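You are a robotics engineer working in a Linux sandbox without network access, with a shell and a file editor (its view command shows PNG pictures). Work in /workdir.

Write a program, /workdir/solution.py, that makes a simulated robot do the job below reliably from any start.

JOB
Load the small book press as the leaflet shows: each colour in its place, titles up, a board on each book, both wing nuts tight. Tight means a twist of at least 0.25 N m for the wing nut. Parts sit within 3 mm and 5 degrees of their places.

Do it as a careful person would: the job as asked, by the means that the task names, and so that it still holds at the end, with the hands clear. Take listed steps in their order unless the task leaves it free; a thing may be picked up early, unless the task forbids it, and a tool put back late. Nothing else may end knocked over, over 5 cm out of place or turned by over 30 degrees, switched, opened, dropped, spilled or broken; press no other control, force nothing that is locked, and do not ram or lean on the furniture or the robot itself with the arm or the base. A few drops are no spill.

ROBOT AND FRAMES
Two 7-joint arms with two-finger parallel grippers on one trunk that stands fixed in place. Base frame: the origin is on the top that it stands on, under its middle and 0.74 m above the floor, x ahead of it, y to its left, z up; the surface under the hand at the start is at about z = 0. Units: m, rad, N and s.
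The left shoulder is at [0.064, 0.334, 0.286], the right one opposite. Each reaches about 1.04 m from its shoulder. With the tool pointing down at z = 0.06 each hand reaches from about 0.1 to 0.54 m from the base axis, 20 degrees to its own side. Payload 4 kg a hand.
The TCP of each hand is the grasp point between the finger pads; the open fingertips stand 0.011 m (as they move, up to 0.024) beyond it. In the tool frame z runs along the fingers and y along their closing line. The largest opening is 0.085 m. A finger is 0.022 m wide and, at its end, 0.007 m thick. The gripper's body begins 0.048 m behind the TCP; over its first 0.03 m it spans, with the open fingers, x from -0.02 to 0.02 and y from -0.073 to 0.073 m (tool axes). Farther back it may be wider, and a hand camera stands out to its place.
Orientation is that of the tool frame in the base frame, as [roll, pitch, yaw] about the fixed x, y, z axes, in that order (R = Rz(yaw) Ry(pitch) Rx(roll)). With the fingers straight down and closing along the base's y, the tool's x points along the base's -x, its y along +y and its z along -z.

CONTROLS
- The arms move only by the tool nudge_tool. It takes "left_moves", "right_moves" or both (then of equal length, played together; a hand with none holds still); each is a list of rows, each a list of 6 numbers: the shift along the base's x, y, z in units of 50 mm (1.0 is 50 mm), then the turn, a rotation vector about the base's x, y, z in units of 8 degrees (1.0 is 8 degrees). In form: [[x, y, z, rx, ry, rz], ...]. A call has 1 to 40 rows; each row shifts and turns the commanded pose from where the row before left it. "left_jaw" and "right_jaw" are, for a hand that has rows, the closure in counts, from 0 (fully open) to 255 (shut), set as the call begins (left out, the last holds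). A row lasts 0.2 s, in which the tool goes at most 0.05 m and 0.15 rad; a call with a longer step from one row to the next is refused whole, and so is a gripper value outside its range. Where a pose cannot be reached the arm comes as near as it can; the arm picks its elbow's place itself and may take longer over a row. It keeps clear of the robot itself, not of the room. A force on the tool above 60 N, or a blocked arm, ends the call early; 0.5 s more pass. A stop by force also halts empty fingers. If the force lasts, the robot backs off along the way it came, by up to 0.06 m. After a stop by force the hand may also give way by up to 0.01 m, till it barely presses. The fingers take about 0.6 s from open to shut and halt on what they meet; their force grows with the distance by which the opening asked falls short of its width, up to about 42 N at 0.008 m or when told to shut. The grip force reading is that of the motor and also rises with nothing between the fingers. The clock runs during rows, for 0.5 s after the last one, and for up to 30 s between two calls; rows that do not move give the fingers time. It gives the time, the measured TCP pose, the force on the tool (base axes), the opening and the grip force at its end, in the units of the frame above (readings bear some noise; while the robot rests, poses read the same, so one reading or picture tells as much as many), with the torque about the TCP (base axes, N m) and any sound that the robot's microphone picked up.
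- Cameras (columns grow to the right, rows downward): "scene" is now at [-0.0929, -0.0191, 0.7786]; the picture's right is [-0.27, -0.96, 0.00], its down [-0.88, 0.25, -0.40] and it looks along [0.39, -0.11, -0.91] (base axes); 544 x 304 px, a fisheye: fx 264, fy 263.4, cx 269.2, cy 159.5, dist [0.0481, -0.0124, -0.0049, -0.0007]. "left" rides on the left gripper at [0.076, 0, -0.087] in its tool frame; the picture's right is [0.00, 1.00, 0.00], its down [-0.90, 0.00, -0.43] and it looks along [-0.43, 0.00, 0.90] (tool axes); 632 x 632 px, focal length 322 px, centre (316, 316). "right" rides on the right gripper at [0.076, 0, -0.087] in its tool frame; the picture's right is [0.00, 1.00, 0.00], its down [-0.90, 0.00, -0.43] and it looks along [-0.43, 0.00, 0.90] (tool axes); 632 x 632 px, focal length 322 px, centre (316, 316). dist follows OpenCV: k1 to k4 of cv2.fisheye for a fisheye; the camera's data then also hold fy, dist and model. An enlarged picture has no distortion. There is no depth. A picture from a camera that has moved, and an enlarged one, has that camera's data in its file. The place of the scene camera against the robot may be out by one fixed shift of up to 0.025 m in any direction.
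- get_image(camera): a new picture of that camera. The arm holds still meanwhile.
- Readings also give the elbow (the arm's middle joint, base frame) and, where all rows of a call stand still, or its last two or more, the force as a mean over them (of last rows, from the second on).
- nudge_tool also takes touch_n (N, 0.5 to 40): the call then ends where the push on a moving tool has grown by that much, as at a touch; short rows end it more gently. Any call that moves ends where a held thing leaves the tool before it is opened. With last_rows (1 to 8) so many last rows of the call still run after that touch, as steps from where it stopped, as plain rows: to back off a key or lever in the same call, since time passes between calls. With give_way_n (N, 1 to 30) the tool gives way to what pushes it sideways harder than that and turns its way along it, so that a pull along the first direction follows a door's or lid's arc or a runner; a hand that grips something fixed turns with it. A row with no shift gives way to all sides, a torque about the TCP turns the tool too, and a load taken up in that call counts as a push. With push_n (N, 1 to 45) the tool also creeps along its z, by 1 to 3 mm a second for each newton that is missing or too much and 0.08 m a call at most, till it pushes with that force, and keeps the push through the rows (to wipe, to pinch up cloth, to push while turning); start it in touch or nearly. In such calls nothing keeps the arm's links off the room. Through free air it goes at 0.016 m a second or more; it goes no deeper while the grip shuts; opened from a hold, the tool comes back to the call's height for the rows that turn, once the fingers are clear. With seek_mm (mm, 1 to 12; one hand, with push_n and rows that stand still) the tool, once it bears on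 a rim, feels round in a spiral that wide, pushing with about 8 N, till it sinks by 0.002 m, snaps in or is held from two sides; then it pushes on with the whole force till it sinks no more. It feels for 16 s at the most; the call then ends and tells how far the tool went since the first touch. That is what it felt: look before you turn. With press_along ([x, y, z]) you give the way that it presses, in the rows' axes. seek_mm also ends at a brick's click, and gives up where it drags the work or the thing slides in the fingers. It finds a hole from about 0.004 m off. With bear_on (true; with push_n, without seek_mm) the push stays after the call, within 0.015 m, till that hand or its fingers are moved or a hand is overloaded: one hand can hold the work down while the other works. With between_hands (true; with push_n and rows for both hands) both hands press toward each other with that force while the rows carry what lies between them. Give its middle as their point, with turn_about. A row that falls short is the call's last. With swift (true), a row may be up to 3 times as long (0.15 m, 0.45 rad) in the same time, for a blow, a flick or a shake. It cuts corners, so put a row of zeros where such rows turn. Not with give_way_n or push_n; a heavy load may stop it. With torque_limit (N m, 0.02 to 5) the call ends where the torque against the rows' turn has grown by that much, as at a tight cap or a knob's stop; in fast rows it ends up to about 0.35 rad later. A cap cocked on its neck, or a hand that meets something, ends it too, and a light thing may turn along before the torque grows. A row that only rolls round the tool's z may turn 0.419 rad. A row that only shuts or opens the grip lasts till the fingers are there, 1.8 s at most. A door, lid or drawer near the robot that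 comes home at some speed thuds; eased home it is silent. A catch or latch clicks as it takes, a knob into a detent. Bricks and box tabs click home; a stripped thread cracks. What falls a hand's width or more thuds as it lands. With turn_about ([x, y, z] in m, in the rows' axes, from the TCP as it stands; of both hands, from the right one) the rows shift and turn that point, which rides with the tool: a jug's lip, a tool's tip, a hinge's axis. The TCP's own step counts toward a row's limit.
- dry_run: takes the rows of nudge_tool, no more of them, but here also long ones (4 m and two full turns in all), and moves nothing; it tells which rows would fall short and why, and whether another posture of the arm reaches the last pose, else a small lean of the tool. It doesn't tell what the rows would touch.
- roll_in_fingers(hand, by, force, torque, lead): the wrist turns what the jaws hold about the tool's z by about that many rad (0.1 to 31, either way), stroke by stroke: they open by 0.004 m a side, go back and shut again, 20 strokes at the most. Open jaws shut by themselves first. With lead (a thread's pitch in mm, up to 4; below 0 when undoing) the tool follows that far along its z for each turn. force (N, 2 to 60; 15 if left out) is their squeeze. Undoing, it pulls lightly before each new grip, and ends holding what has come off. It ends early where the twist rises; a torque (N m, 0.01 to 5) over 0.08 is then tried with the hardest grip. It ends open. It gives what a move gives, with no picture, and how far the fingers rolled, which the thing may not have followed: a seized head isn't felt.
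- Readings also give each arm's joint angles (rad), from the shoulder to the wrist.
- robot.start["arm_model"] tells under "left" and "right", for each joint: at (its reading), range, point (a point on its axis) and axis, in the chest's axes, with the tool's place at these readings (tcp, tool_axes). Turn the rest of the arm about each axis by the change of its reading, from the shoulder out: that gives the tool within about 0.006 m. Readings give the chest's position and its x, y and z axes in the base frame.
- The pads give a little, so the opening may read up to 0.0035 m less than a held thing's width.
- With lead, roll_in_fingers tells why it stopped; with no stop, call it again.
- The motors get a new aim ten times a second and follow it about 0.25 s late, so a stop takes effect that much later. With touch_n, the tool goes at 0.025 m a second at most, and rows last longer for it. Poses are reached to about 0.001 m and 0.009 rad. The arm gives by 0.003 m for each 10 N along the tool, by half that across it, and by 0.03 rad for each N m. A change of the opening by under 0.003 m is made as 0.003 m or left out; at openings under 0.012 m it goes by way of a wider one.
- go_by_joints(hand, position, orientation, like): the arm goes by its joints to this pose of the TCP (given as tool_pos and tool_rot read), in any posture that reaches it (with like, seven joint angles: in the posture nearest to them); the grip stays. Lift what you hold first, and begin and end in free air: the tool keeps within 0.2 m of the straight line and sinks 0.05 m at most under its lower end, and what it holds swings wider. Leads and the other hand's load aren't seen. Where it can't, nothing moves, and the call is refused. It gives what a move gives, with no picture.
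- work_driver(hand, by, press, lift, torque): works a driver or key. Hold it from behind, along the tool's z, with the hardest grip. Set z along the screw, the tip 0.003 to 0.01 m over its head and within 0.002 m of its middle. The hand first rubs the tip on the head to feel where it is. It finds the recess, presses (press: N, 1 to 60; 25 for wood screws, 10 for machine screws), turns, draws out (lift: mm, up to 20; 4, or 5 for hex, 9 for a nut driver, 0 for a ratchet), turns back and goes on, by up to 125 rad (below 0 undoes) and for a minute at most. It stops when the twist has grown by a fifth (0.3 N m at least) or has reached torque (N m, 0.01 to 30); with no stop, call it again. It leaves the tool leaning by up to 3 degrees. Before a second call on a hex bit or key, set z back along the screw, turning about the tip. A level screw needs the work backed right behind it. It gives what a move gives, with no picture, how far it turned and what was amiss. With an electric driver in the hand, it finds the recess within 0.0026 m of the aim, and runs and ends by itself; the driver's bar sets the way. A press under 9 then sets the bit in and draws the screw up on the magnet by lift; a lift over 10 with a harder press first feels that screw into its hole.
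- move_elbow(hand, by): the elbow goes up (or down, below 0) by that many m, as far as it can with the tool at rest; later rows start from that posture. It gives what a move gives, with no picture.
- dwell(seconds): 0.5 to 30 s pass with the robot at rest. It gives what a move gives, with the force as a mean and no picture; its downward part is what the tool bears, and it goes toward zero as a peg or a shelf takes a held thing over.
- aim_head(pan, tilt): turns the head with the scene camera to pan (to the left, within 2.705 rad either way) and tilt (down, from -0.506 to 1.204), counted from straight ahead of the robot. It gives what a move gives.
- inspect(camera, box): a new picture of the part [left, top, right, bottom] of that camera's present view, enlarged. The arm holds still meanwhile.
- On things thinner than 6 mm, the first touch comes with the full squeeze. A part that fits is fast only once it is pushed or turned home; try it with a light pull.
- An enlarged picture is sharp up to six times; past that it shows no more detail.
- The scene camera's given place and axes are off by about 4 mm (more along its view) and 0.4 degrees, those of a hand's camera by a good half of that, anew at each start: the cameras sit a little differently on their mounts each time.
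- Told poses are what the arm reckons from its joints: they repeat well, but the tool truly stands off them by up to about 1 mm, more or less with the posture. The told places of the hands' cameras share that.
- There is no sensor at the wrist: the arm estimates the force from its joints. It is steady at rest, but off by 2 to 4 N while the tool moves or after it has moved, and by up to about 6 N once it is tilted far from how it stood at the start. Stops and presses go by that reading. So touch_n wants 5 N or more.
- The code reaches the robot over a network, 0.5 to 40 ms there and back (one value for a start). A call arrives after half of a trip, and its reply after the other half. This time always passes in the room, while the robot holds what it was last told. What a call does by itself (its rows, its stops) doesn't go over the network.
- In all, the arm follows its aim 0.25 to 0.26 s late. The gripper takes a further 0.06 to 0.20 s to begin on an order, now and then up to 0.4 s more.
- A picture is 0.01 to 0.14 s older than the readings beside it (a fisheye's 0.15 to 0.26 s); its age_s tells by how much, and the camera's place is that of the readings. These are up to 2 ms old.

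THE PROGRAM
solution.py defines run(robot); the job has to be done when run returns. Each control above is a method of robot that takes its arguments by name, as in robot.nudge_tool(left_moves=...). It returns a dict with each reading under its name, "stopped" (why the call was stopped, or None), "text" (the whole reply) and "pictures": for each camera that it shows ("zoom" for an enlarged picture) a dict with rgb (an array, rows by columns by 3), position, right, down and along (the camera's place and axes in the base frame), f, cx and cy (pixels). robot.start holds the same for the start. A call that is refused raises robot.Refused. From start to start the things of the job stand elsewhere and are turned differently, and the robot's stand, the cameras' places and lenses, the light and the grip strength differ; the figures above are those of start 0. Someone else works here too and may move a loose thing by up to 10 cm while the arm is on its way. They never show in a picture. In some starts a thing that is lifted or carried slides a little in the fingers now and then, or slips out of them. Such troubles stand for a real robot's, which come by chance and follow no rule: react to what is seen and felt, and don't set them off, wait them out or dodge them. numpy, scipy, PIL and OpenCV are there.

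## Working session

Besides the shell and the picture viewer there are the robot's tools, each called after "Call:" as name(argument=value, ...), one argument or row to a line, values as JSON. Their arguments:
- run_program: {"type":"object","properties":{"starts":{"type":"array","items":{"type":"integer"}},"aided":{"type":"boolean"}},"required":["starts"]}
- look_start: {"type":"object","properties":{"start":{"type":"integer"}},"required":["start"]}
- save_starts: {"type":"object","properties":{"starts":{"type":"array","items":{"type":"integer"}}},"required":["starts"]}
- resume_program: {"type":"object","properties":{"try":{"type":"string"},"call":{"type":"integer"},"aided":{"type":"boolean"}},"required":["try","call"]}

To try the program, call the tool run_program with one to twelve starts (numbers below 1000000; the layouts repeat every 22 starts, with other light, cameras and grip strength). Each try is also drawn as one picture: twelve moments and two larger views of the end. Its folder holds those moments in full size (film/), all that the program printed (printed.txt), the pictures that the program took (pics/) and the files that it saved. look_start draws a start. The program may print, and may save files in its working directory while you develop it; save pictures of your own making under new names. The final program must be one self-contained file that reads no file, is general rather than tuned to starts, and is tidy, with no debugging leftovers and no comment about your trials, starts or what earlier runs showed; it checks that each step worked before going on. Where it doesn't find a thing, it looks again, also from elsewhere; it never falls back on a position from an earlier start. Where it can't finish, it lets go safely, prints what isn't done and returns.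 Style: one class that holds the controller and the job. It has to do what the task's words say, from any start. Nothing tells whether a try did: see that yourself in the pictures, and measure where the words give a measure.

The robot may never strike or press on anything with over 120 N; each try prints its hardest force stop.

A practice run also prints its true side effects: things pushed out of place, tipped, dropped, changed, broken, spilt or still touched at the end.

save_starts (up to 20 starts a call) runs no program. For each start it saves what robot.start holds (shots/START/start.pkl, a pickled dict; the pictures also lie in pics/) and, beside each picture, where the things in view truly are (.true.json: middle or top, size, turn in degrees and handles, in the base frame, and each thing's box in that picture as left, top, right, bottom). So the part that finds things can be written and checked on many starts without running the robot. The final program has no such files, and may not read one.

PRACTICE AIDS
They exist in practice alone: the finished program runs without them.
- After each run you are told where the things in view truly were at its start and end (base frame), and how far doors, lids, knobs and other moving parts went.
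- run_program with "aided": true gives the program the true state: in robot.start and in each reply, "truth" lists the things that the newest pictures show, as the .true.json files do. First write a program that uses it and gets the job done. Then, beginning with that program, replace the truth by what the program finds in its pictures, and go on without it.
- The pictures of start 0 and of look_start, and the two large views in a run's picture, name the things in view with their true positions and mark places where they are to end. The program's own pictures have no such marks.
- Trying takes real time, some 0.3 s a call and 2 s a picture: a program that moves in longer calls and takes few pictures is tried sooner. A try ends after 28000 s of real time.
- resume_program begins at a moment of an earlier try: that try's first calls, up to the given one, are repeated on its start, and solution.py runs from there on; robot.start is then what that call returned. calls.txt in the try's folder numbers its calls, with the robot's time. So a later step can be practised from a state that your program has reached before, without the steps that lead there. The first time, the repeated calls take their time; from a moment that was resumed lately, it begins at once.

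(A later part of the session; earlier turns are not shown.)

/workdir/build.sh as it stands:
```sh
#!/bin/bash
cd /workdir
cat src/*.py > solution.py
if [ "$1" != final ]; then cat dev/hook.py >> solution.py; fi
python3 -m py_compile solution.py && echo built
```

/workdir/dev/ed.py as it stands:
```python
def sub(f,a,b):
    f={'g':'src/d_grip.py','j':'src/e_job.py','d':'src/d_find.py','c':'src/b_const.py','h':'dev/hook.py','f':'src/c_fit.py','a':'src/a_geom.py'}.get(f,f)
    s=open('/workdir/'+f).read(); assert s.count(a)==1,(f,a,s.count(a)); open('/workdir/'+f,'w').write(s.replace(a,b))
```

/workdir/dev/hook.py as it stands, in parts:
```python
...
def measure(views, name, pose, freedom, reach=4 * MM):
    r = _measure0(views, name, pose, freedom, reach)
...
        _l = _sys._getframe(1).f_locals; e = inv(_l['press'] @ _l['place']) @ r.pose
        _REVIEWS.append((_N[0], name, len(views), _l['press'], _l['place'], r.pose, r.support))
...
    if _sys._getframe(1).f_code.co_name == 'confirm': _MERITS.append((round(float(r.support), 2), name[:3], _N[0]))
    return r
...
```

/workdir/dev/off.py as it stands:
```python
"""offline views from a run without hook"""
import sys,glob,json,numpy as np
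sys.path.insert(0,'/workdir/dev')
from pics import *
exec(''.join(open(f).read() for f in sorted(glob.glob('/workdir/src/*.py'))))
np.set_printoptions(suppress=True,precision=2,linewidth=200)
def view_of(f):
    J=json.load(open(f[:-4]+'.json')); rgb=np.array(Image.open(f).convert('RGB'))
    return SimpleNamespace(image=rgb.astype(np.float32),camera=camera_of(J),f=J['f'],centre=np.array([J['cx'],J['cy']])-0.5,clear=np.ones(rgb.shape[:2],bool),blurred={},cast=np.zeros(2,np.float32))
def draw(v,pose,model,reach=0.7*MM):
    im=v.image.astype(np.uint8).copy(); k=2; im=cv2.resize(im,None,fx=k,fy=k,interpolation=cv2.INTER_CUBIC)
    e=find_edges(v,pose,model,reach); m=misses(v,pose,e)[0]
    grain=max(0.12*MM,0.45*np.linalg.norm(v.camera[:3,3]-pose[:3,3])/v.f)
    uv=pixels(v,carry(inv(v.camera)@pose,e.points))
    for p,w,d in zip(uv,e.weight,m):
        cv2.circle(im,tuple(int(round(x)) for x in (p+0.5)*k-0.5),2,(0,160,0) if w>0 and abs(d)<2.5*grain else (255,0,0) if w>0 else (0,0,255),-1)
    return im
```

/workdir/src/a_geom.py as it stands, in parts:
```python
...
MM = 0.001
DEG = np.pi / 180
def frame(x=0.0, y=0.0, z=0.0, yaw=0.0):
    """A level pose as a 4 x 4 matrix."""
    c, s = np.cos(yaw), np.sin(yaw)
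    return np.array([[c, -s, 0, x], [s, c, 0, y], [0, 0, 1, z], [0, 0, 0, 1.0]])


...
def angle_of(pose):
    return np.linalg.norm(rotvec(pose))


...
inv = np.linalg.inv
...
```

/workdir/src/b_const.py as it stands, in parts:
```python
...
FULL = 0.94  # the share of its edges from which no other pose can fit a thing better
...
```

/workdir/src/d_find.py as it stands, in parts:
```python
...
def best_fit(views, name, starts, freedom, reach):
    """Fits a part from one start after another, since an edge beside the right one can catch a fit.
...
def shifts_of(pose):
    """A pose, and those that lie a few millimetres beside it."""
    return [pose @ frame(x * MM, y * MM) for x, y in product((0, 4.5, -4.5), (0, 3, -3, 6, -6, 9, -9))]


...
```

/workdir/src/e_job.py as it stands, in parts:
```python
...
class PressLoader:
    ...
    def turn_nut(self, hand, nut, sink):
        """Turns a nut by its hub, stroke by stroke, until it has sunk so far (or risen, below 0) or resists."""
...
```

```bash
cd /workdir && cat src/c_fit.py && cat dev/x4.py dev/mkres2.py dev/hook.py
```

```text
# ---------------------------------------------------------------- fitting a model to pictures
# A model is an array with a row for each point on an edge: place (3), direction (3), kind and
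# the number of its stroke. Outlines run anticlockwise, so that the inside is on their left.

STEP, LIGHT, DARK, LINE = range(4)  # any change; inside lighter; inside darker; a thin line


def stroke(a, b, kind=STEP, pitch=1.5 * MM):
    a, b = np.asarray(a, float), np.asarray(b, float)
    length = np.linalg.norm(b - a)
    n = max(3, int(length / pitch))
    points = a + np.linspace(0.06, 0.94, n)[:, None] * (b - a)
    return np.c_[points, np.tile((b - a) / length, (n, 1)), np.full(n, kind)]


def corners(half_x, half_y, z, x=0.0, y=0.0):
    return np.array([[x - half_x, y - half_y, z], [x + half_x, y - half_y, z],
                     [x + half_x, y + half_y, z], [x - half_x, y + half_y, z]])


def outline(points, kind=STEP, pitch=1.5 * MM):
    return [stroke(a, b, kind, pitch) for a, b in zip(points, np.roll(points, -1, 0))]


def arc(radius, z, kind=STEP, x=0.0, start=0.0, span=2 * np.pi, n=48):
    a = start + (np.arange(n) + 0.5) * span / n
    return np.c_[x + radius * np.cos(a), radius * np.sin(a), np.full(n, z),
                 -np.sin(a), np.cos(a), np.zeros(n), np.full(n, kind)]


def join(strokes):
    return np.vstack([np.c_[s, np.full(len(s), k)] for k, s in enumerate(strokes)])


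def pixels(view, points):
    """Where points of the camera's frame lie in the picture."""
    return view.centre + view.f * points[..., :2] / np.maximum(points[..., 2:], 1e-3)


def sample(image, uv):
    uv = uv.astype(np.float32)
    return cv2.remap(image, uv[..., 0], uv[..., 1], cv2.INTER_LINEAR, borderMode=cv2.BORDER_REPLICATE)


def in_sight(view, uv, margin=2):
    size = np.array(view.image.shape[1::-1])
    inside = np.all((uv >= margin) & (uv < size - 1 - margin), -1)
    at = np.clip(np.rint(uv).astype(int), 0, size - 1)
    return inside & view.clear[at[..., 1], at[..., 0]]


def find_edges(view, pose, model, reach):
    """Looks across each of the model's edges, as far as reach, for its like in the picture."""
    to_camera = inv(view.camera) @ pose
    rows = model(inv(to_camera)[:3, 3])
    points = carry(to_camera, rows[:, :3])
    uv = pixels(view, points)
    along = pixels(view, points + 1e-4 * rows[:, 3:6] @ to_camera[:3, :3].T) - uv
    along /= np.linalg.norm(along, axis=1, keepdims=True) + 1e-12
    seen = in_sight(view, uv)
    rows, uv, along, depth = rows[seen], uv[seen], along[seen], points[seen, 2]
    if len(rows) < 8:
        return None
    across = np.c_[-along[:, 1], along[:, 0]]
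    scale = view.f / np.median(depth)
    span = max(2.5, reach * scale)
    step = max(0.5, span / 16)
    blur = float(np.round(max(0.8, step), 1))
    if blur not in view.blurred:
        view.blurred[blur] = cv2.GaussianBlur(view.image, (0, 0), blur)
    lag = max(1, int(round(1.0 / step)))
    wide = max(lag, int(round(max(1.5, 0.6 * MM * scale) / step)))
    n = int(np.ceil(span / step))
    offsets = np.arange(-n - wide, n + wide + 1) * step
    line = uv[:, None] + offsets[None, :, None] * across[:, None]
    side = max(1.0, min(0.4 * MM * scale, 2.0)) * along[:, None]
    profile = sum(sample(view.blurred[blur], line + k * side) for k in (-1, 0, 1)) / 3

    def shifted(k):
        return profile[:, wide + k:wide + k + 2 * n + 1]

    light = shifted(0).mean((1, 2))[:, None] + 20
    change = (shifted(-lag) - shifted(lag)) / light[..., None]
    ridge = np.sqrt(np.maximum(((shifted(0) - shifted(-wide)) * (shifted(0) - shifted(wide))).mean(-1), 0)) / light
    kind = rows[:, 6:7]
    response = np.select([kind == STEP, kind == LIGHT, kind == DARK],
                         [np.sqrt((change ** 2).mean(-1)), change.mean(-1), -change.mean(-1)], ridge - 0.01)
    response = np.maximum(response, 0)
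    pooled = response.copy()
    for number in np.unique(rows[:, 7]):
        own = rows[:, 7] == number
        pooled[own] = cv2.blur(np.sqrt(response[own]), (1, 5), borderType=cv2.BORDER_REPLICATE) ** 2
    peaks = (pooled[:, 1:-1] >= pooled[:, :-2]) & (pooled[:, 1:-1] > pooled[:, 2:])
    near = np.exp(-1.5 * (np.arange(1 - n, n) / n) ** 2)
    best = np.argmax(np.sqrt(pooled[:, 1:-1]) * peaks * near, 1) + 1
    each = np.arange(len(rows))
    left, top, right = (pooled[each, best + k] for k in (-1, 0, 1))
    fine = np.clip(0.5 * (left - right) / np.minimum(left - 2 * top + right, -1e-9), -0.5, 0.5)
    found = peaks.any(1) & (top > 0.018)
    return SimpleNamespace(points=rows[:, :3], stroke=rows[:, 7], across=across, scale=scale,
                           weight=found * np.minimum(1, top / 0.06),
                           at=uv + ((best - n + fine) * step)[:, None] * across)


def misses(view, pose, edges):
    """How far (m) the model's edges lie from those found, and how that changes with the model's
    pose and with the camera's, each moved in its own frame."""
    to_camera = inv(view.camera) @ pose
    points = carry(to_camera, edges.points)
    miss = np.sum((pixels(view, points) - edges.at) * edges.across, 1) / edges.scale
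    slope = np.c_[edges.across, -np.sum(edges.across * points[:, :2], 1) / points[:, 2]]
    slope *= view.f / points[:, 2:] / edges.scale
    own = slope @ to_camera[:3, :3]
    return miss, np.c_[own, np.cross(edges.points, own)], -np.c_[slope, np.cross(points, slope)]


def fit(views, pose, model, freedom, reach=4 * MM, mount_freedom=None):
    """Moves a model onto its edges in the pictures. Freedom is how far the pose may be wrong, in
    its own frame. With mount_freedom the camera's place on the hand is put right as well."""
    first, mend = pose, np.eye(4)
    told = [view.camera for view in views]
    spread = np.r_[freedom, np.full(6, 1e-9) if mount_freedom is None else mount_freedom]
    grain = max(0.12 * MM, 0.45 * np.linalg.norm(told[0][:3, 3] - pose[:3, 3]) / views[0].f)
    reaches = [r for r in reach * 0.6 ** np.arange(8) if r > 0.7 * MM] + [0.7 * MM] * 2
    for reach in reaches:
        found = [(view, edges) for view in views if (edges := find_edges(view, pose, model, reach))]
        if not found:
            return SimpleNamespace(pose=pose, mend=mend, support=0.0, strength=0.0)
        weight = np.concatenate([edges.weight for _, edges in found])
        for soft in np.maximum(grain, reach * np.array([0.5, 0.3, 0.2, 0.15])):
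            miss, by_pose, by_mount = (np.concatenate(x) for x in zip(*(misses(v, pose, e) for v, e in found)))
            trust = weight / (1 + (miss / soft) ** 2) ** 2 / (5 * soft) ** 2
            slope = np.c_[by_pose, by_mount]
            gone = np.concatenate([np.r_[d[:3, 3], rotvec(d)] for d in (inv(first) @ pose, mend)])
            stiffness = slope.T @ (slope * trust[:, None]) + np.diag(spread ** -2.0)
            change = -np.linalg.solve(stiffness, slope.T @ (trust * miss) + gone / spread ** 2)
            pose, mend = pose @ screw(change[:3], change[3:6]), mend @ screw(change[6:9], change[9:])
            for view, camera in zip(views, told):
                view.camera = camera @ mend
    met = weight * (np.abs(miss) < 2.5 * grain)
    return SimpleNamespace(pose=pose, mend=mend, support=np.mean(met > 0), strength=np.mean(met))
def tops(r):
    T=r['truth']; T=T['things'] if isinstance(T,dict) else T
    return ' '.join('%d,%d'%tuple(np.rint(np.array(t['centre'][:2])*1e3)) for t in sorted(T,key=lambda t:(t['centre'][0]>0.335,-t['centre'][2])) if t['centre'][2]>0.07 and t['name'] in('pressing board','miniature book'))
for _m in ('turn_nut','set_right','tighten'): _wrap(_m,lambda s,a,r,t,m=_m:_NOTES.append('%s %.0fs %s'%(m[:3],s.state['clock'],tops(s.robot.get_image(camera='scene')))))
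def _run0(robot):
    x=_restore(robot,17,659)
    x.run()
"""mkres2.py RUN exp.py: solution.py that resumes a run without hook; calibration is redone offline from its pictures"""
exec(open('/workdir/dev/off.py').read())
import pickle,base64,zlib
name=sys.argv[1]; xy=tuple(map(float,sys.argv[2].split(',')))
run=glob.glob('/workdir/runs/'+name+'*')[0]
P=piclist(name); cs=sorted(P)
ins=[c for c in cs if 'zoom' in P[c]][:8]
S=dict(mend={},press={},cast={},mount={},lens={})
for hand,cc in (('left',ins[:4]),('right',ins[4:])):
    views=[view_of(P[c]) for c in cc]
    f=fit(views,frame(xy[0],xy[1],0,xy[2]*DEG),patches_model,[0.01,0.01,0.001,0.002,0.002,0.1],6*MM,mount_freedom=[0.002]*3+[0.003]*3)
    print(hand,f.support,f.pose[:3,3]*1e3,yaw_of(f.pose)/DEG,f.mend[:3,3]*1e3)
    S['mend'][hand]=f.mend; S['press'][hand]=level(f.pose)
    paper = grid(np.array([-55, -42, -30, 30, 42, 55]) * MM, np.array([-25, -10, 5]) * MM, BASE[2])
    S['cast'][hand]=(np.median(np.vstack([tint(v, colours_at(v, f.pose, paper)[0]) for v in views]),0)-PAPER_TINT).astype(np.float32)
src=''.join(open(f).read() for f in sorted(glob.glob('/workdir/src/*.py')))+open('/workdir/dev/hook.py').read()
src+='\nimport base64 as _b, zlib as _z\n_S=%r\n'%base64.b64encode(zlib.compress(pickle.dumps(S))).decode()
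src+='''
def _restore(robot,loaded,n):
    S=_pickle.loads(_z.decompress(_b.b64decode(_S)))
    robot.start=dict(robot.start); robot.start['pictures']={h:robot.get_image(camera=h)['pictures'][h] for h in HANDS}
    x=PressLoader(robot); x.mend,x.press,x.cast=S['mend'],S['press'],S['cast']
    x.loaded,x.todo=x.todo[:loaded],x.todo[loaded:]
    x.area=np.array([0.25,-0.5]),np.array([0.46,0.26]); x.spots=[(frame(0.32,0.17,0.003),np.array([0.2,0.2,0.02]))]
    _N[0]=n
    return x
'''
src+=open(sys.argv[3]).read()
open('/workdir/solution.py','w').write(src)


# ================= development hooks (not part of the final program)
import sys as _sys, pickle as _pickle, traceback as _tb, time as _time
_LOG = []; _N = [0]; _FITS = []
class _Spy:
    def __init__(s, robot):
        s._r = robot; s.start = robot.start; s.Refused = robot.Refused
    def __getattr__(s, name):
        f = getattr(s._r, name)
        def call(**a):
            _N[0] += 1
            try:
                r = f(**a)
            except Exception as e:
                _LOG.append((_N[0], name, a, repr(e))); raise
            keep = {k: v for k, v in r.items() if k != 'pictures'}
            keep['pictures'] = {k: {**v, 'rgb': None} for k, v in (r.get('pictures') or {}).items()}
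            _LOG.append((_N[0], name, a, keep))
            if name == 'go_by_joints': _NOTES.append('J%s%d' % (a['hand'][0], _N[0]))
            if r.get('stopped') and 'as much as was asked' not in str(r['stopped']) and 'left the tool' not in r['stopped']: print('  stopped: %s' % r['stopped'][8:90])
            return r
        return call
_fit0 = fit
def fit(views, pose, model, freedom, reach=4 * MM, mount_freedom=None):
    r = _fit0(views, pose, model, freedom, reach, mount_freedom)
    if len(views) == 1:
        v = views[0]; e = find_edges(v, r.pose, model, 0.7 * MM)
        if e is not None:
            _FITS.append(dict(n=_N[0], start=pose, pose=r.pose, support=r.support, camera=v.camera, f=v.f, centre=v.centre, cast=v.cast,
                              clear=np.packbits(v.clear), uv=pixels(v, carry(inv(v.camera) @ r.pose, e.points)).astype(np.float32),
                              miss=misses(v, r.pose, e)[0].astype(np.float32), weight=e.weight.astype(np.float32), model=model.__qualname__))
    return r
_SNAP = {}
def _snap(method):
    f = getattr(PressLoader, method)
    def g(self, *a, **k):
        _SNAP[_N[0]] = _pickle.dumps({x: y for x, y in vars(self).items() if x not in ('robot', 'state', 'lens')} | {'lens': {h: {**v, 'rgb': [0] * 632} for h, v in self.lens.items()}})
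        _SNAP['at', _N[0]] = method
        return f(self, *a, **k)
    setattr(PressLoader, method, g)
for _m in ('load', 'recover', 'close'): _snap(_m)
_HUNTS = []; _hunt0 = PressLoader.hunt
def _hunt(self, name, point):
    _HUNTS.append([_N[0], name, point, _pickle.dumps({x: y for x, y in vars(self).items() if x not in ('robot', 'state', 'lens')})])
    _hunt0(self, name, point); _HUNTS[-1].append(_N[0])
PressLoader.hunt = _hunt
_NOTES = []
def _wrap(method, say):
    f = getattr(PressLoader, method)
    def g(self, *a, **k):
        t = _time.process_time()
        r = f(self, *a, **k)
        say(self, a, r, _time.process_time() - t)
        return r
    setattr(PressLoader, method, g)
_wrap('pull_tight', lambda s, a, r, t: _NOTES.append('T%.2f' % r))
_wrap('see_nut', lambda s, a, r, t: _NOTES.append('g%.1f@%.0f' % (1e3 * (r[2, 3] - (s.press[a[0]] @ a[1][1])[2, 3]), yaw_of(r) / DEG % 180)))
_wrap('hunt', lambda s, a, r, t: print('hunt', a[0], np.round(a[1][:2], 3), '%.0fs' % t, [(np.round(p.pose[:3, 3], 3).tolist(), round(tilt_of(p.pose) / DEG), round(float(getattr(p, 'support', 0)), 2)) for p in s.loose if p.name == a[0]][-1:]))
_wrap('survey', lambda s, a, r, t: print('survey %.0fs' % t, len(s.loose), 'least merit %.2f' % min([getattr(p, 'merit', 1) for p in s.loose] + [1])))
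_wrap('rearrange', lambda s, a, r, t: print('rearrange', a[0].name, r))
_measure0 = measure
def measure(views, name, pose, freedom, reach=4 * MM):
    r = _measure0(views, name, pose, freedom, reach)
    if _sys._getframe(1).f_code.co_name == 'stray':
        _l = _sys._getframe(1).f_locals; e = inv(_l['press'] @ _l['place']) @ r.pose
        _REVIEWS.append((_N[0], name, len(views), _l['press'], _l['place'], r.pose, r.support))
        if _l['above'] or np.hypot(*e[:2, 3]) > 0.0013 or r.support < 0.8 or angle_of(e) > 1.5 * DEG: _NOTES.append('%s %.1f,%.1f/%.1f/%.2f' % (name[:3], e[0, 3] * 1e3, e[1, 3] * 1e3, angle_of(e) / DEG, r.support))
    if _sys._getframe(1).f_code.co_name == 'confirm': _MERITS.append((round(float(r.support), 2), name[:3], _N[0]))
    return r
_MERITS = []; _REVIEWS = []; _TRUTH = []
def _truth(tag):
    def say(s, a, r, t):
        if 'truth' in s.robot.start:
            _TRUTH.append((_N[0], tag, s.loaded[-1][0] if s.loaded else '', s.robot.get_image(camera='scene')['truth']))
    return say
for _m in ('review', 'thread', 'press_home', 'turn_nut', 'pull_tight'): _wrap(_m, _truth(_m))
_print0 = print
def print(*a, **k):
    _print0('[%d]' % _N[0], *[x[:75] + x[75:][-12:] if isinstance(x, str) else x for x in a], **k)
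_run0 = run
def run(robot):
    t = _time.process_time()
    try:
        _run0(_Spy(robot))
    except Exception:
        _print0(_tb.format_exc()[-1500:])
    _print0(' | '.join(_NOTES), 'least confirms', sorted(_MERITS)[:4])
    _print0('calls', _N[0], 'cpu %.0f' % (_time.process_time() - t))
    _pickle.dump(dict(log=_LOG, snap=_SNAP, fits=_FITS, hunts=_HUNTS, reviews=_REVIEWS, truth=_TRUTH, start={k: v for k, v in robot.start.items() if k != 'pictures'},
                      lens={k: {**v, 'rgb': None} for k, v in (robot.start.get('pictures') or {}).items()}), open('log.pkl', 'wb'))
```

```bash
cd /workdir && cat src/d_find.py
```

```text
# ---------------------------------------------------------------- the parts' shapes

def kind_of(name):
    return "book" if name in BOOKS else name


def size_of(name):
    return SIZE[kind_of(name)]


def box_of(pose, size):
    """The corners of a box that stands on a pose."""
    return carry(pose, np.vstack([corners(*size[:2] / 2, z) for z in (0, size[2])]))


def cloud(pose, size, pitch=4 * MM):
    """Points that fill a box which stands on a pose."""
    steps = [np.linspace(0, side, int(side / pitch) + 2) for side in size]
    return carry(pose, np.stack(np.meshgrid(*steps), -1).reshape(-1, 3) - [*size[:2] / 2, 0])


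def gaps(pose, size, points):
    """How far points lie outside a box that stands on a pose; below 0 inside it."""
    return (np.abs(carry(inv(pose), points) - [0, 0, size[2] / 2]) - size / 2).max(1)


def middle_of(name, pose):
    return carry(pose, [0, 0, size_of(name)[2] / 2])


def floor_of(name, pose):
    """The height of a part's lowest point."""
    size = size_of(name)
    if name == "collar":
        points = np.vstack([arc(size[0] / 2, z)[:, :3] for z in (0, size[2])])
    elif name == "nut":
        points = np.vstack([arc(HUB_RADIUS + 1 * MM, z)[:, :3] for z in (0, HUB_HEIGHT)] + wing_rims(2 * WING_HALF))
    else:
        points = box_of(np.eye(4), size)
    return carry(pose, points)[:, 2].min()


def turned(name, roll, pitch=0, yaw=0):
    """A turn of a part about its middle, given in degrees."""
    middle, turn = frame(z=size_of(name)[2] / 2), np.eye(4)
    turn[:3, :3] = Rotation.from_euler("xyz", [roll, pitch, yaw], degrees=True).as_matrix()
    return middle @ turn @ inv(middle)


def resting(name, roll, pitch):
    """A part's pose when it rests so turned on z = 0, with its middle over the origin."""
    pose = turned(name, roll, pitch)
    return raised(pose, -floor_of(name, pose))


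def overlap(a, b):
    """Whether two parts that were seen would fill the same space."""
    size = size_of(a.name)
    core = cloud(a.pose @ frame(z=0.3 * size[2]), size * [0.7, 0.7, 0.4], 6 * MM)
    return gaps(b.pose, size_of(b.name), core).min() < 0


def places():
    """The parts in the order of loading, each with its place in the press's frame."""
    z = BASE[2]
    for layer in LAYERS:
        yield from ((name, frame(side * STACK_X, 0, z)) for name, side in zip(layer, (-1, 1)))
        z += size_of(layer[0])[2]
    yield "beam", frame(z=z)
    z += SIZE["beam"][2]
    for name in ("collar", "nut"):
        yield from ((name, frame(side * POST_X, 0, z)) for side in (-1, 1))
        z += SIZE[name][2]


# ---------------------------------------------------------------- their edges, as an eye sees them

def slab_model(kind):
    size = SIZE[kind]
    half, middle = size / 2 - 0.12 * MM, np.array([0, 0, size[2] / 2])

    def model(eye):
        toward = eye - middle

        def shows(axis, sign):
            return (sign * toward[axis] - half[axis]) * np.delete(size, axis).min() > 0.5 * MM * np.linalg.norm(toward)

        strokes = []
        for (along, a, b), sign_a, sign_b in product(((0, 1, 2), (1, 0, 2), (2, 0, 1)), (-1, 1), (-1, 1)):
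            if (shows(a, sign_a) or shows(b, sign_b)) and (along < 2 or abs(toward[2]) < np.hypot(*toward[:2])):
                ends = np.zeros((2, 3))
                ends[:, along], ends[:, a], ends[:, b] = (-1, 1), sign_a, sign_b
                strokes.append(stroke(*(middle + ends * half), pitch=3 * MM if kind == "beam" else 1.5 * MM))
        if kind == "beam":
            strokes += [arc(4.85 * MM, size[2] * (toward[2] > 0), DARK, x) for x in (-POST_X, POST_X)]
        return join(strokes)
    return model


def cover_model(eye):
    """A book's front cover with its printed border."""
    z = SIZE["book"][2]
    return join(outline(corners(20.15 * MM, 30.65 * MM, z, x=1.45 * MM), LINE, 1 * MM)
                + outline(corners(25.85 * MM, 35.8 * MM, z - 0.2 * MM), STEP, 2.5 * MM))


def flanks(radius, low, high, eye, x=0.0):
    toward = np.arctan2(eye[1], eye[0] - x)
    aside = radius * np.array([-np.sin(toward), np.cos(toward), 0])
    return [stroke([x, 0, low] + k * aside, [x, 0, high] + k * aside, pitch=2 * MM) for k in (-1, 1)]


def drum_strokes(radius, bore, height, eye):
    near, far = (height, 0) if eye[2] > height / 2 else (0, height)
    toward = np.arctan2(eye[1], eye[0])
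    strokes = [arc(radius, near), arc(bore, near, n=32), arc(radius, far, start=toward - 1, span=2, n=18)]
    return strokes + flanks(radius, 0, height, eye) * int(abs(eye[2]) < np.hypot(*eye[:2]))


def collar_model(eye):
    return join(drum_strokes(SIZE["collar"][0] / 2, 4.5 * MM, SIZE["collar"][2], eye))


def wing_rims(half=WING_HALF):
    return [np.c_[side * WING[:, 0], np.full(len(WING), face * half), WING[:, 1]]
            for side in (-1, 1) for face in (-1, 1)]


def nut_model(eye):
    hub = join(drum_strokes(HUB_RADIUS, 4.3 * MM, HUB_HEIGHT, eye))
    hub = hub[(np.abs(hub[:, 1]) > 3.5 * MM) | (np.abs(hub[:, 0]) < 7 * MM) | (hub[:, 2] < 3 * MM)]
    wings = join([stroke(a, b, pitch=1.2 * MM) for rim in wing_rims() for a, b in zip(rim, rim[1:])
                  if a[1] * (eye[1] - a[1]) > 0 or np.cross(b - a, [0, a[0], 0]) @ (eye - a) > 0])
    wings[:, 7] += hub[:, 7].max() + 1
    boxes = [([x - 5 * MM, -2 * MM, 10 * MM], [x + 5 * MM, 2 * MM, 22 * MM]) for x in (-16 * MM, 16 * MM)]
    return unhidden(np.vstack([hub, wings]), eye, boxes)


def post_strokes(eye, x, low):
    """A post's two flanks from the height low up, and its tip."""
    toward = np.arctan2(eye[1], eye[0] - x)
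    strokes = [arc(TIP_RADIUS, POST_TOP, x=x, n=24),
               arc(POST_RADIUS, POST_TOP - 2 * MM, x=x, start=toward + 1.3, span=2 * np.pi - 2.6, n=20)]
    if np.hypot(eye[1], eye[0] - x) > 3 * POST_RADIUS:
        strokes += flanks(POST_RADIUS - 0.1 * MM, low, POST_TOP - 3 * MM, eye, x)
    return strokes


def rounded_strokes(size, eye, rounding, y=0.0, z=0.0):
    """The silhouette of a box with rounded edges: for each side its top edge, or its foot if that shows."""
    half = size[:2] / 2 - 0.4 * rounding
    top = outline(corners(*half, z + size[2] - 0.4 * rounding, y=y), pitch=2.5 * MM)
    foot = outline(corners(*half, z + 0.4 * rounding, y=y), pitch=2.5 * MM)
    facing = np.array([y - eye[1], eye[0], eye[1] - y, -eye[0]]) - half[[1, 0, 1, 0]]
    shown = facing * size[2] / max(eye[2] - z, 0.01) > 0.5 * MM
    return [low if shows else high for high, low, shows in zip(top, foot, shown)]


def patch_strokes(x):
    return outline(corners(*PATCH / 2, BASE[2] + 0.2 * MM, x=x), LIGHT)


def fence_box():
    return ([-FENCE[0] / 2, FENCE_Y - FENCE[1] / 2, BASE[2]],
            [FENCE[0] / 2, FENCE_Y + FENCE[1] / 2, BASE[2] + FENCE[2]])


def patches_model(eye):
    return unhidden(join(patch_strokes(-STACK_X) + patch_strokes(STACK_X)), eye, [fence_box()])


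def press_model(loaded):
    """The press's edges that show beside the parts loaded into it."""
    boxes = [(box.min(0), box.max(0)) for box in (box_of(place, size_of(name)) for name, place in loaded)]

    def model(eye):
        strokes = rounded_strokes(BASE, eye, 1.5 * MM) + rounded_strokes(FENCE, eye, 0.8 * MM, FENCE_Y, BASE[2])
        for side in (-1, 1):
            strokes += post_strokes(eye, side * POST_X, BASE[2] + 10 * MM)
            if not any(low[0] < side * STACK_X < high[0] for low, high in boxes):
                strokes += patch_strokes(side * STACK_X)
        return unhidden(join(strokes), eye, boxes + [fence_box()])
    return model


def unhidden(rows, eye, boxes):
    """The rows of a model that none of the boxes hides from the eye."""
    ray = eye - rows[:, :3]
    ray[np.abs(ray) < 1e-9] = 1e-9
    keep = np.ones(len(rows), bool)
    for low, high in boxes:
        a, b = (np.add(low, 0.5 * MM) - rows[:, :3]) / ray, (np.add(high, -0.5 * MM) - rows[:, :3]) / ray
        keep &= np.maximum(np.minimum(a, b).max(1), 0) >= np.maximum(a, b).min(1)
    return rows[keep]


MODELS = {"book": slab_model("book"), "board": slab_model("board"), "beam": slab_model("beam"),
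          "collar": collar_model, "nut": nut_model}


# ---------------------------------------------------------------- searching a picture

def grid(xs, ys, z):
    return np.array([[x, y, z] for x in xs for y in ys])


def colour_points(name):
    """Points of a part at which its colour shows."""
    x, y, z = size_of(name)
    if name == "collar":
        return arc(8.5 * MM, z / 2, n=8)[:, :3]
    if name == "nut":
        return np.vstack([arc(7.5 * MM, 8 * MM, n=6)[:, :3], grid(np.array([-20, -17, -14, 14, 17, 20]) * MM, [0], 18 * MM)])
    return grid(np.linspace(-0.3, 0.3, 4) * x, np.linspace(-0.32, 0.32, 5) * y, z / 2)


def part_stencil(name, rest=(0, 0)):
    """What a search for a part looks for: its edges and colours, the poses to try, and how finely."""
    step, grain = {"beam": (3, 2), "collar": (15, 1), "nut": (12, 1.2)}.get(name, (6, 2))
    span = 360 if any(rest) else 1 if name == "collar" else 180
    return SimpleNamespace(model=MODELS[kind_of(name)], colours={name: colour_points(name)}, size=size_of(name),
                           poses=[frame(yaw=yaw * DEG) @ resting(name, *rest) for yaw in range(0, span, step)],
                           grain=grain * MM, flat=not any(rest))


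def press_stencil(empty):
    top = BASE[2] + FENCE[2]
    edges = outline(corners(*BASE[:2] / 2, BASE[2]), pitch=20 * MM)
    edges += outline(corners(*FENCE[:2] / 2, top, y=FENCE_Y), pitch=15 * MM)[::2]
    edges += [edge[::8] for x in (-STACK_X, STACK_X) for edge in patch_strokes(x) if empty]
    colours = {"base": grid(np.array([-110, -85, 85, 110]) * MM, np.array([-45, -25, 25]) * MM, BASE[2]),
               "fence": grid(np.linspace(-60, 60, 7) * MM, [FENCE_Y], top)}
    return SimpleNamespace(model=lambda eye: np.vstack(edges), colours=colours, size=BASE,
                           poses=[frame(yaw=yaw * DEG) for yaw in range(0, 360, 3)], grain=2.5 * MM, flat=True)


def tint(view, rgb):
    tone = np.log(rgb + 6.0)
    return np.stack([tone[..., 0] - tone[..., 1], tone[..., 2] - tone[..., 1]], -1) - view.cast


def likeness(tints, name):
    """From 0 to 1, how well tints match a named colour."""
    a, b, least, most = TINTS[name]
    own = np.array([a, b], np.float32)
    nearest = np.clip(tints @ own / (own @ own), least, most)[..., None] * own
    spread = 0.1 + 0.12 * np.linalg.norm(nearest, axis=-1)
    return 1 / (1 + (np.linalg.norm(tints - nearest, axis=-1) / spread) ** 4)


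def colours_at(view, pose, points):
    """The picture's colours at points of a pose's frame, and which of them are in sight."""
    points = carry(inv(view.camera) @ pose, points)
    uv = pixels(view, points)
    return sample(view.image, uv.reshape(-1, uv.shape[-2], 2)).reshape(points.shape), in_sight(view, uv)


def search(view, stencil, floor, middle, half, most):
    """Likely poses of a thing that rests at the height floor within half of middle, with their scores."""
    grain = stencil.grain
    pad = int(np.linalg.norm(stencil.size) / 2 / grain) + 4
    nx, ny = (2 * (np.asarray(half) / grain).astype(int) + 1) * np.ones(2, int)
    xs, ys = (middle[k] + (np.arange(n + 2 * pad) - pad - n // 2) * grain for k, n in enumerate((nx, ny)))
    eye = (view.camera[:3, 3] - [*middle[:2], floor]) * ([0, 0, 1] if stencil.flat else 1)
    soft = SimpleNamespace(**{**vars(view), "image": cv2.GaussianBlur(view.image, (0, 0), max(0.4 * grain * view.f / eye[2], 0.3))})
    sheet = np.dstack([*np.meshgrid(xs, ys), np.zeros((len(ys), len(xs)))])

    @lru_cache(None)
    def plan(layer):
        return colours_at(soft, frame(z=floor + layer * grain), sheet)

    @lru_cache(None)
    def contrasts(layer):
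        rgb, seen = plan(layer)
        tone = cv2.GaussianBlur(np.log(rgb + 15.0), (0, 0), 0.8)
        gx, gy = (cv2.Sobel(tone, cv2.CV_32F, *d, scale=1 / 8) for d in ((1, 0), (0, 1)))
        xx, xy, yy = (gx * gx).mean(-1), (gx * gy).mean(-1), (gy * gy).mean(-1)
        power = [np.sqrt(np.abs(yy * np.cos(a) ** 2 - xy * np.sin(2 * a) + xx * np.sin(a) ** 2))
                 for a in np.arange(8, dtype=np.float32) * np.pi / 8]
        seen = cv2.erode(seen.astype(np.uint8), np.ones((5, 5), np.uint8)) > 0
        return [np.where(seen, np.maximum(power[k] - 0.7 * power[k - 4], 0) / (power[k] + 0.03), 0.15) for k in range(8)]

    @lru_cache(None)
    def matches(layer, colour):
        rgb, seen = plan(layer)
        return np.where(seen, likeness(tint(view, rgb), colour), 0.3)

    def mean_of(chart, points):
        total = np.zeros((ny, nx), np.float32)
        for k, (i, j, layer) in enumerate(np.rint(points / grain).astype(int) + [pad, pad, 0]):
            total += chart(k, layer)[j:j + ny, i:i + nx]
        return total / len(points)

    best, best_pose = np.zeros((ny, nx), np.float32), np.zeros((ny, nx), int)
    for number, pose in enumerate(stencil.poses):
        rows = stencil.model(carry(inv(pose), eye))
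        rows = rows[::len(rows) // 100 + 1]
        along = rows[:, 3:6] @ pose[:3, :3].T
        along = along - along[:, 2:] * eye / eye[2]
        bins = np.rint(np.arctan2(along[:, 1], along[:, 0]) * 8 / np.pi).astype(int) % 8
        score = mean_of(lambda k, layer: contrasts(layer)[bins[k]], carry(pose, rows[:, :3]))
        for colour, points in stencil.colours.items():
            score *= 0.15 + 0.85 * mean_of(lambda k, layer: matches(layer, colour), carry(pose, points))
        best_pose[score > best] = number
        best = np.maximum(best, score)
    found = []
    while len(found) < most and best.max() > 0.12:
        j, i = np.unravel_index(np.argmax(best), best.shape)
        found.append((float(best[j, i]), frame(xs[i + pad], ys[j + pad], floor) @ stencil.poses[best_pose[j, i]]))
        cv2.circle(best, (int(i), int(j)), int(min(stencil.size[:2]) * 0.7 / grain), 0, -1)
    return found


# ---------------------------------------------------------------- measuring a part

def facing(view, pose):
    """The cosine of the angle at which a camera sees a part's upper face."""
    eye = carry(inv(pose), view.camera[:3, 3])
    return eye[2] / np.linalg.norm(eye)


def lettering(views, pose):
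    """How much fine print shows where a book's title belongs; NaN if no picture shows that band."""
    xs, ys = np.r_[-14:14:0.4] * MM, np.r_[6:20:0.4] * MM
    amounts = [np.nan]
    for view in views:
        rgb, seen = colours_at(view, pose, grid(xs, ys, SIZE["book"][2]).reshape(len(xs), len(ys), 3))
        if seen.all(1).mean() > 0.5 and facing(view, pose) > 0.3:
            tone = (40 * np.log(cv2.GaussianBlur(rgb, (0, 0), 0.7) + 20)).astype(np.uint8)
            strokes = cv2.absdiff(tone, cv2.medianBlur(tone, 11)).max(-1) / 40
            amounts.append(np.median(strokes[seen.all(1), 5:-5].max(1)))
    return np.fmax.reduce(amounts)


def right_way_round(views, pose):
    """A book's pose, turned so that its title is where the pictures show it, and whether they do.
    The back cover is plain; what has print at both ends of a face is no book."""
    poses = [pose @ turned("book", roll, 0, yaw) for roll in (0, 180) for yaw in (0, 180)]
    amounts = np.array([lettering(views, each) for each in poses])
    best = int(np.argmax(np.nan_to_num(amounts)))
    if amounts[best] > PRINTED:
        if amounts[best ^ 1] > max(PRINTED, amounts[best] / 2.5):
            return None, False
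        return poses[best], True
    return poses[2 * int(amounts[:2].max() <= PRINTED)], False


def colour_match(view, name, pose):
    """From 0 to 1, how well a part in this pose has its own colour, and a slab another one around it."""
    rgb, seen = colours_at(view, pose, colour_points(name))
    if seen.sum() < 3:
        return 0.0
    typical = np.median(rgb[seen], 0)
    own = float(likeness(tint(view, typical), name))
    if kind_of(name) not in SLABS:
        return own
    if own < 0.8 * max(likeness(tint(view, typical), other) for other in BOOKS + ("board",)):
        return 0.0
    around = box_of(inv(view.camera) @ pose @ frame(z=-3 * MM), size_of(name) + 6 * MM)
    rim = cv2.convexHull(pixels(view, around).astype(np.float32))[:, 0]
    rgb = sample(view.image, np.linspace(rim, np.roll(rim, -1, 0), 12))
    return own * min(1, 2 * np.mean(np.abs(np.log((rgb + 10) / (typical + 10))).max(-1) > 0.15))


def overshoot(view, pose):
    """The share of a board's rim that has another colour than the rest, so that it is no part of it."""
    half, middle = SIZE["board"] / 2, middle_of("board", np.eye(4))
    edges = MODELS["board"](carry(inv(pose), view.camera[:3, 3]))[:, :3] - middle
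    rgb, seen = colours_at(view, pose, np.vstack([np.clip(edges, inset - half, half - inset) + middle for inset in (1 * MM, 2 * MM)]))
    tints = tint(view, rgb[seen])
    return np.mean(np.clip(np.linalg.norm(tints - np.median(tints, 0), axis=1) / 0.1 - 1, 0, 1)) if seen.any() else 1.0


def best_fit(views, name, starts, freedom, reach):
    """Fits a part from one start after another, since an edge beside the right one can catch a fit.
    The first start is the likeliest, so its fit stands unless another one is clearly better."""
    fits = []
    for start in starts:
        found = fit(views, start, cover_model if name in BOOKS else MODELS[name], freedom, reach)
        if name == "board":
            found.strength -= 1.5 * np.mean([overshoot(view, found.pose) for view in views])
        fits.append(found)
        if found.strength > FULL:
            break
    return max(fits, key=lambda each: each.strength + 0.07 * (each is fits[0]))


def shifts_of(pose):
    """A pose, and those that lie a few millimetres beside it."""
    return [pose @ frame(x * MM, y * MM) for x, y in product((0, 4.5, -4.5), (0, 3, -3, 6, -6, 9, -9))]


def slips_of(held, width):
    """A held part's pose in the tool's frame, and those that it may have slid or swung to, the nearest first."""
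    pivot = frame(z=fingertip(width) - 3 * MM)
    steps = sorted(product((0, -1, 1), (0, 1), range(-7, 8)), key=np.linalg.norm)
    return [pivot @ screw([3 * MM * x, 0, 3 * MM * z], [0, 0.04 * swing, 0]) @ inv(pivot) @ held for x, z, swing in steps]


def measure(views, name, pose, freedom, reach=4 * MM):
    """A part's pose from its edges, starting from a near one, with how sure it is from 0 to 1."""
    freedom = np.array(freedom) * [1, 1, 1, 1, 1, 1e-4 if name == "collar" else 1]
    part = fit(views, pose, MODELS[kind_of(name)], freedom, reach)
    if name in BOOKS:
        pose, titled = right_way_round(views, part.pose)
        if pose is None:
            part.support = 0.0
        elif titled and min(facing(view, pose) for view in views) > 0.35:
            part = best_fit(views, name, shifts_of(pose), freedom, 2 * MM)
        else:
            part.pose = pose
    part.name = name
    part.merit = part.support * max(colour_match(view, name, part.pose) for view in views)
    return part


def nut_on_post(view, seat):
    """The pose of a nut on the post of a seat, if there is one. Its height follows from where the
    post's tip shows in its bore."""
    guesses = [pose @ frame(yaw=yaw * DEG) for rise in (0, 4 * MM) for yaw in (-10, 0, 10)
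               for _, pose in search(view, part_stencil("nut"), seat[2, 3] + rise, seat[:2, 3], 6 * MM, 1)]
    nuts = [measure([view], "nut", pose, [0.002, 0.002, 0.003, 0.002, 0.002, 0.2], 2 * MM) for pose in guesses]
    nut = max(nuts, key=lambda nut: nut.merit, default=None)
    if nut is None or nut.merit < 0.8 * SURE:
        return None
    hub, top = carry(nut.pose, [0, 0, HUB_HEIGHT]), seat[2, 3] + POST_TOP - NUT_SEAT
    ray = (view.camera[:3, 3] - hub) / (view.camera[2, 3] - hub[2])
    tips = [fit([view], frame(*(hub + ray * rise)[:2], top), lambda eye: join([arc(TIP_RADIUS, 0)]),
                [0.001, 0.001] + [1e-6] * 4, 0.7 * MM) for rise in np.arange(-4, 4.1, 0.5) * MM]
    tip = max(tips, key=lambda tip: tip.support)
    if tip.support > 0.7:
        hub = hub + ray * ((tip.pose[:2, 3] - hub[:2]) @ ray[:2]) / (ray[:2] @ ray[:2])
    return frame(*hub[:2], hub[2] - HUB_HEIGHT, yaw_of(nut.pose))
```

```bash
cd /workdir && python - <<'E'
import sys; sys.path.insert(0,'dev')
from ed import sub
sub('d','''def shifts_of(pose):
    """A pose, and those that lie a few millimetres beside it."""
    return [pose @ frame(x * MM, y * MM) for x, y in product((0, 4.5, -4.5), (0, 3, -3, 6, -6, 9, -9))]
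''','''def shifts_of(pose, steps=(1, 3)):
    """A pose, and those that lie up to so many steps of a few millimetres beside it."""
    xs, ys = (sorted(range(n, -n - 1, -1), key=abs) for n in steps)
    return [pose @ frame(x * 4.5 * MM, y * 3 * MM) for x, y in product(xs, ys)]
''')
sub('j','''            part = measure(views, name, best_fit(views, name, shifts_of(press @ place), freedom, 3 * MM).pose, freedom, 1 * MM)
            part.place = press @ place
            error = inv(part.place) @ part.pose
            if part.support > least and np.hypot(*error[:2, 3]) < tolerance and angle_of(error) < 3 * DEG:
                return None
        return part
''','''            starts = shifts_of(press @ place, (3, 4)) if above else shifts_of(press @ place)
            part = measure(views, name, best_fit(views, name, starts, freedom, 3 * MM).pose, freedom, 1 * MM)
            part.place = press @ place
            error = inv(part.place) @ part.pose
            if part.support > least and np.hypot(*error[:2, 3]) < tolerance and angle_of(error) < 3 * DEG:
                return None
            if above and part.support > FULL:
                break
        return part
''')
sub('j','''                self.turn_nut(hand, nut, gap - aim)
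''','''                self.turn_nut(hand, nut, max(gap - aim, 0))
''')
E
sed -i 's/_restore(robot,17,659)/_restore(robot,17,609)/' dev/x4.py
python dev/mkres2.py 043_start67 0.328,-0.129,-129 dev/x4.py; sed -n 600,615p runs/043_start67*/calls.txt | cut -c1-160
```

```text
left 0.997716894977169 [ 328.92 -128.15   -0.09] -129.14119532544865 [ 0.33 -1.81 -1.35]
right 0.9638263665594855 [ 327.97 -128.89    0.77] -128.89092070305387 [ 0.96 -1.48  2.7 ]
600 1131.6 s nudge_tool
601 1133.1 s nudge_tool
602 1137.0 s nudge_tool
603 1138.5 s nudge_tool
604 1139.3 s nudge_tool
605 1141.8 s nudge_tool
606 1143.3 s nudge_tool
607 1144.7 s nudge_tool
608 1147.8 s nudge_tool
609 1147.9 s inspect
610 1149.6 s nudge_tool
611 1152.9 s nudge_tool
612 1156.1 s nudge_tool
613 1157.0 s nudge_tool
614 1158.0 s nudge_tool
615 1158.7 s nudge_tool
```

Call:
resume_program(
  try="043_start67",
  call=609,
  aided=true,
)

```text
start 67: the program ran to its end; ended at 1900 s after 547 calls; force stops 0; side effects: none; picture: runs/051_start67/film.png
truly, at the start (base frame, m): small book press middle [0.328, -0.129, 0.066], turned -129.0 degrees; miniature book middle [0.37, 0.17, 0.011], turned -88.0 degrees; pressing board middle [0.272, -0.328, 0.009], turned -92.0 degrees; miniature book middle [0.272, 0.252, 0.011], turned -93.0 degrees; pressing board middle [0.272, -0.41, 0.009], turned -89.0 degrees; miniature book middle [0.272, 0.088, 0.011], turned -89.0 degrees; pressing board middle [0.272, -0.492, 0.009], turned -87.0 degrees; miniature book middle [0.37, 0.088, 0.011], turned -88.0 degrees; pressing board middle [0.37, -0.328, 0.009], turned -92.0 degrees; miniature book middle [0.272, 0.17, 0.011], turned -93.0 degrees; pressing board middle [0.37, -0.41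, 0.009], turned -89.0 degrees; miniature book middle [0.37, 0.252, 0.011], turned -89.0 degrees; pressing board middle [0.37, -0.492, 0.009], turned -87.0 degrees; press beam middle [0.453, -0.41, 0.013], turned -90.0 degrees; steel collar middle [0.45, 0.195, 0.009], turned -90.0 degrees; steel collar middle [0.45, 0.145, 0.009], turned -90.0 degrees
truly, at the end (base frame, m): small book press middle [0.328, -0.129, 0.066], turned -129.0 degrees; miniature book middle [0.356, -0.096, 0.029], turned -129.0 degrees; pressing board middle [0.355, -0.095, 0.086], turned -129.0 degrees; miniature book middle [0.302, -0.162, 0.029], turned -129.0 degrees; pressing board middle [0.303, -0.162, 0.04], turned -129.0 degrees; miniature book middle [0.355, -0.096, 0.052], turned -129.0 degrees; pressing board middle [0.356, -0.097, 0.063], turned -129.0 degrees; miniature book middle [0.302, -0.162, 0.052], turned -129.0 degrees; pressing board middle [0.302, -0.162, 0.063], turned -129.0 degrees; miniature book middle [0.356, -0.096, 0.075], turned -129.0 degrees; pressing board middle [0.302, -0.161, 0.086], turned -129.0 degrees; miniature book middle [0.302, -0.161, 0.075], turned -129.0 degrees; pressing board middle [0.356, -0.096, 0.04], turned -129.0 degrees; press beam middle [0.328, -0.128, 0.1], turned 51.0 degrees; steel collar middle [0.263, -0.207, 0.113], turned -130.0 degrees; steel collar middle [0.392, -0.049, 0.113], turned -99.0 degrees
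[649]   stopped: in row 6 (left hand): the torque grew by the amount asked; the ced pose is n
[666]   stopped: in row 14 (left hand): the torque grew by the amount asked; the ded pose is 
[851] Setback: a board under the beam is out of its place.
[1033]   stopped: in row 7 (left hand): the torque grew by the amount asked; the ced pose is n
[1048]   stopped: in row 17 (left hand): the torque grew by the amount asked; the ded pose is 
[1154] The press is loaded and both wing nuts are tight.
g-0.4@88 | tur 1160s 305,-161 302,-161 356,-96 355,-96 | g0.2@104 | tur 1178s 306,-161 302,-161 356,-96 355,-96 | g-0.3@88 | tur 1214s 307,-161 302,-161 356,-96 355,-96 | g-0.2@20 | tur 1239s 307,-161 302,-161 356,-96 355,-96 | g-0.3@19 | T0.67 | g-0.5@87 | T0.28 | g-0.2@19 | T0.99 | g-0.5@74 | T0.56 | g-0.1@18 | T0.75 | tig 1432s 307,-161 302,-161 356,-96 355,-96 | boa -1.7,1.6/0.1/1.00 | boa -4.9,4.7/0.1/1.00 | g0.1@18 | tur 1502s 307,-161 303,-161 356,-96 355,-96 | g-0.7@59 | tur 1578s 307,-161 302,-161 356,-96 355,-96 | boa -1.3,1.7/0.1/1.00 | set 1602s 307,-161 302,-161 355,-95 356,-96 | boa -3.8,4.7/0.0/1.00 | set 1624s 302,-161 302,-161 355,-95 356,-96 | boa -0.6,0.0/0.0/1.00 | boa -0.4,-0.1/0.3/1.00 | g1.9@165 | tur 1671s 302,-161 302,-161 355,-95 356,-96 | g1.8@58 | tur 1718s 302,-161 302,-161 355,-95 356,-96 | g0.9@175 | tur 1759s 302,-161 302,-161 355,-95 356,-96 | g0.0@62 | tur 1784s 302,-161 302,-161 355,-95 356,-96 | g-0.2@1 | T0.62 | g-0.5@101 | T0.64 | g-0.2@3 | T0.76 | tig 1887s 302,-161 302,-161 355,-95 356,-96 | boa -1.2,0.3/0.1/1.00 | boa -1.3,0.6/0.1/1.00 | Jl1154 least confirms []
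calls 1154 cpu 11
```

View /workdir/runs/051_start67/film.png

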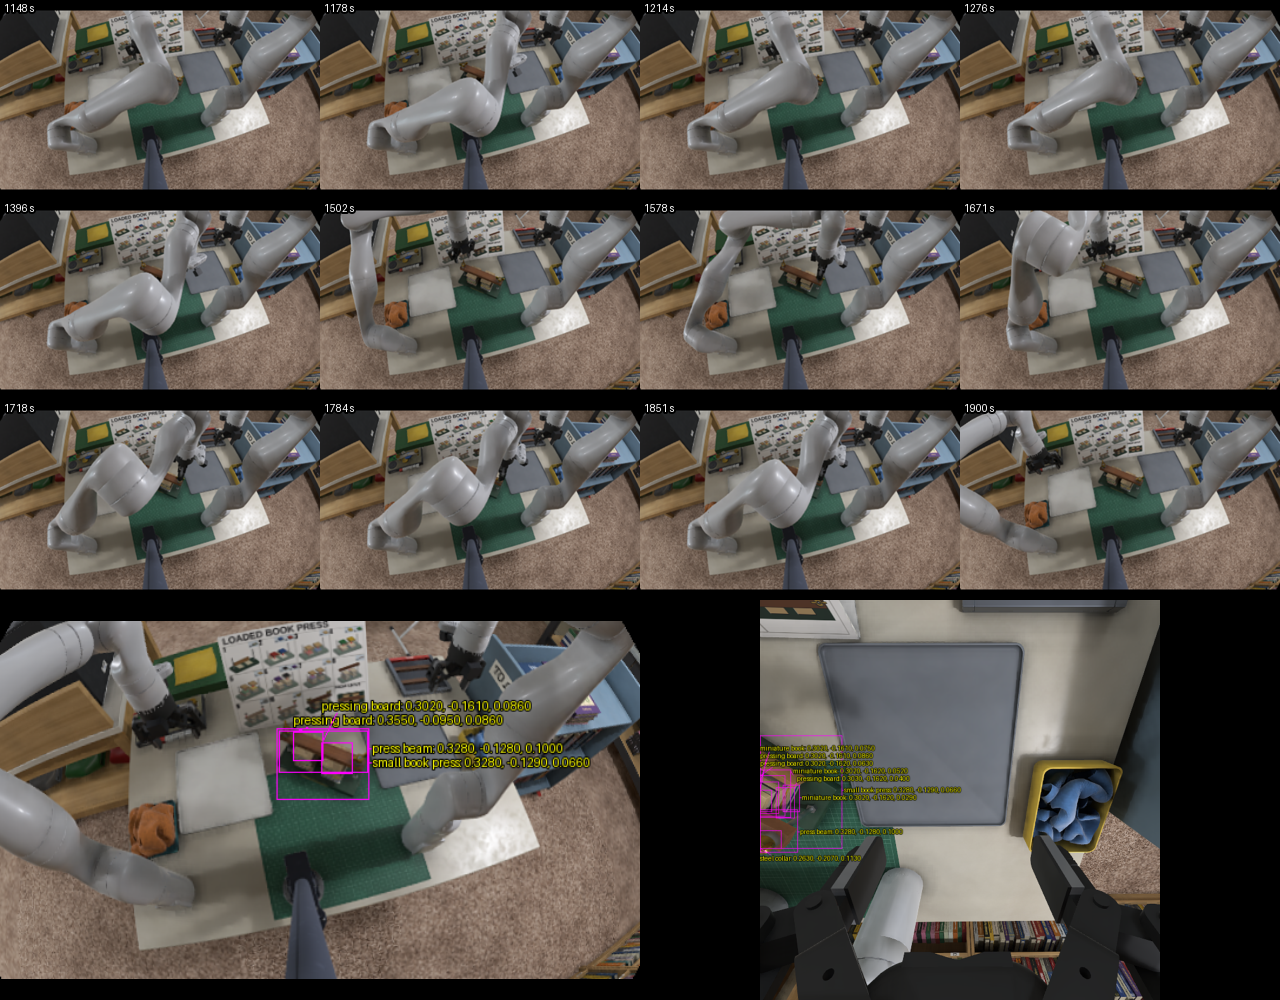

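```bash
cd /workdir && cp -r src old/src_0830 && ./build.sh
```

```text
built
```

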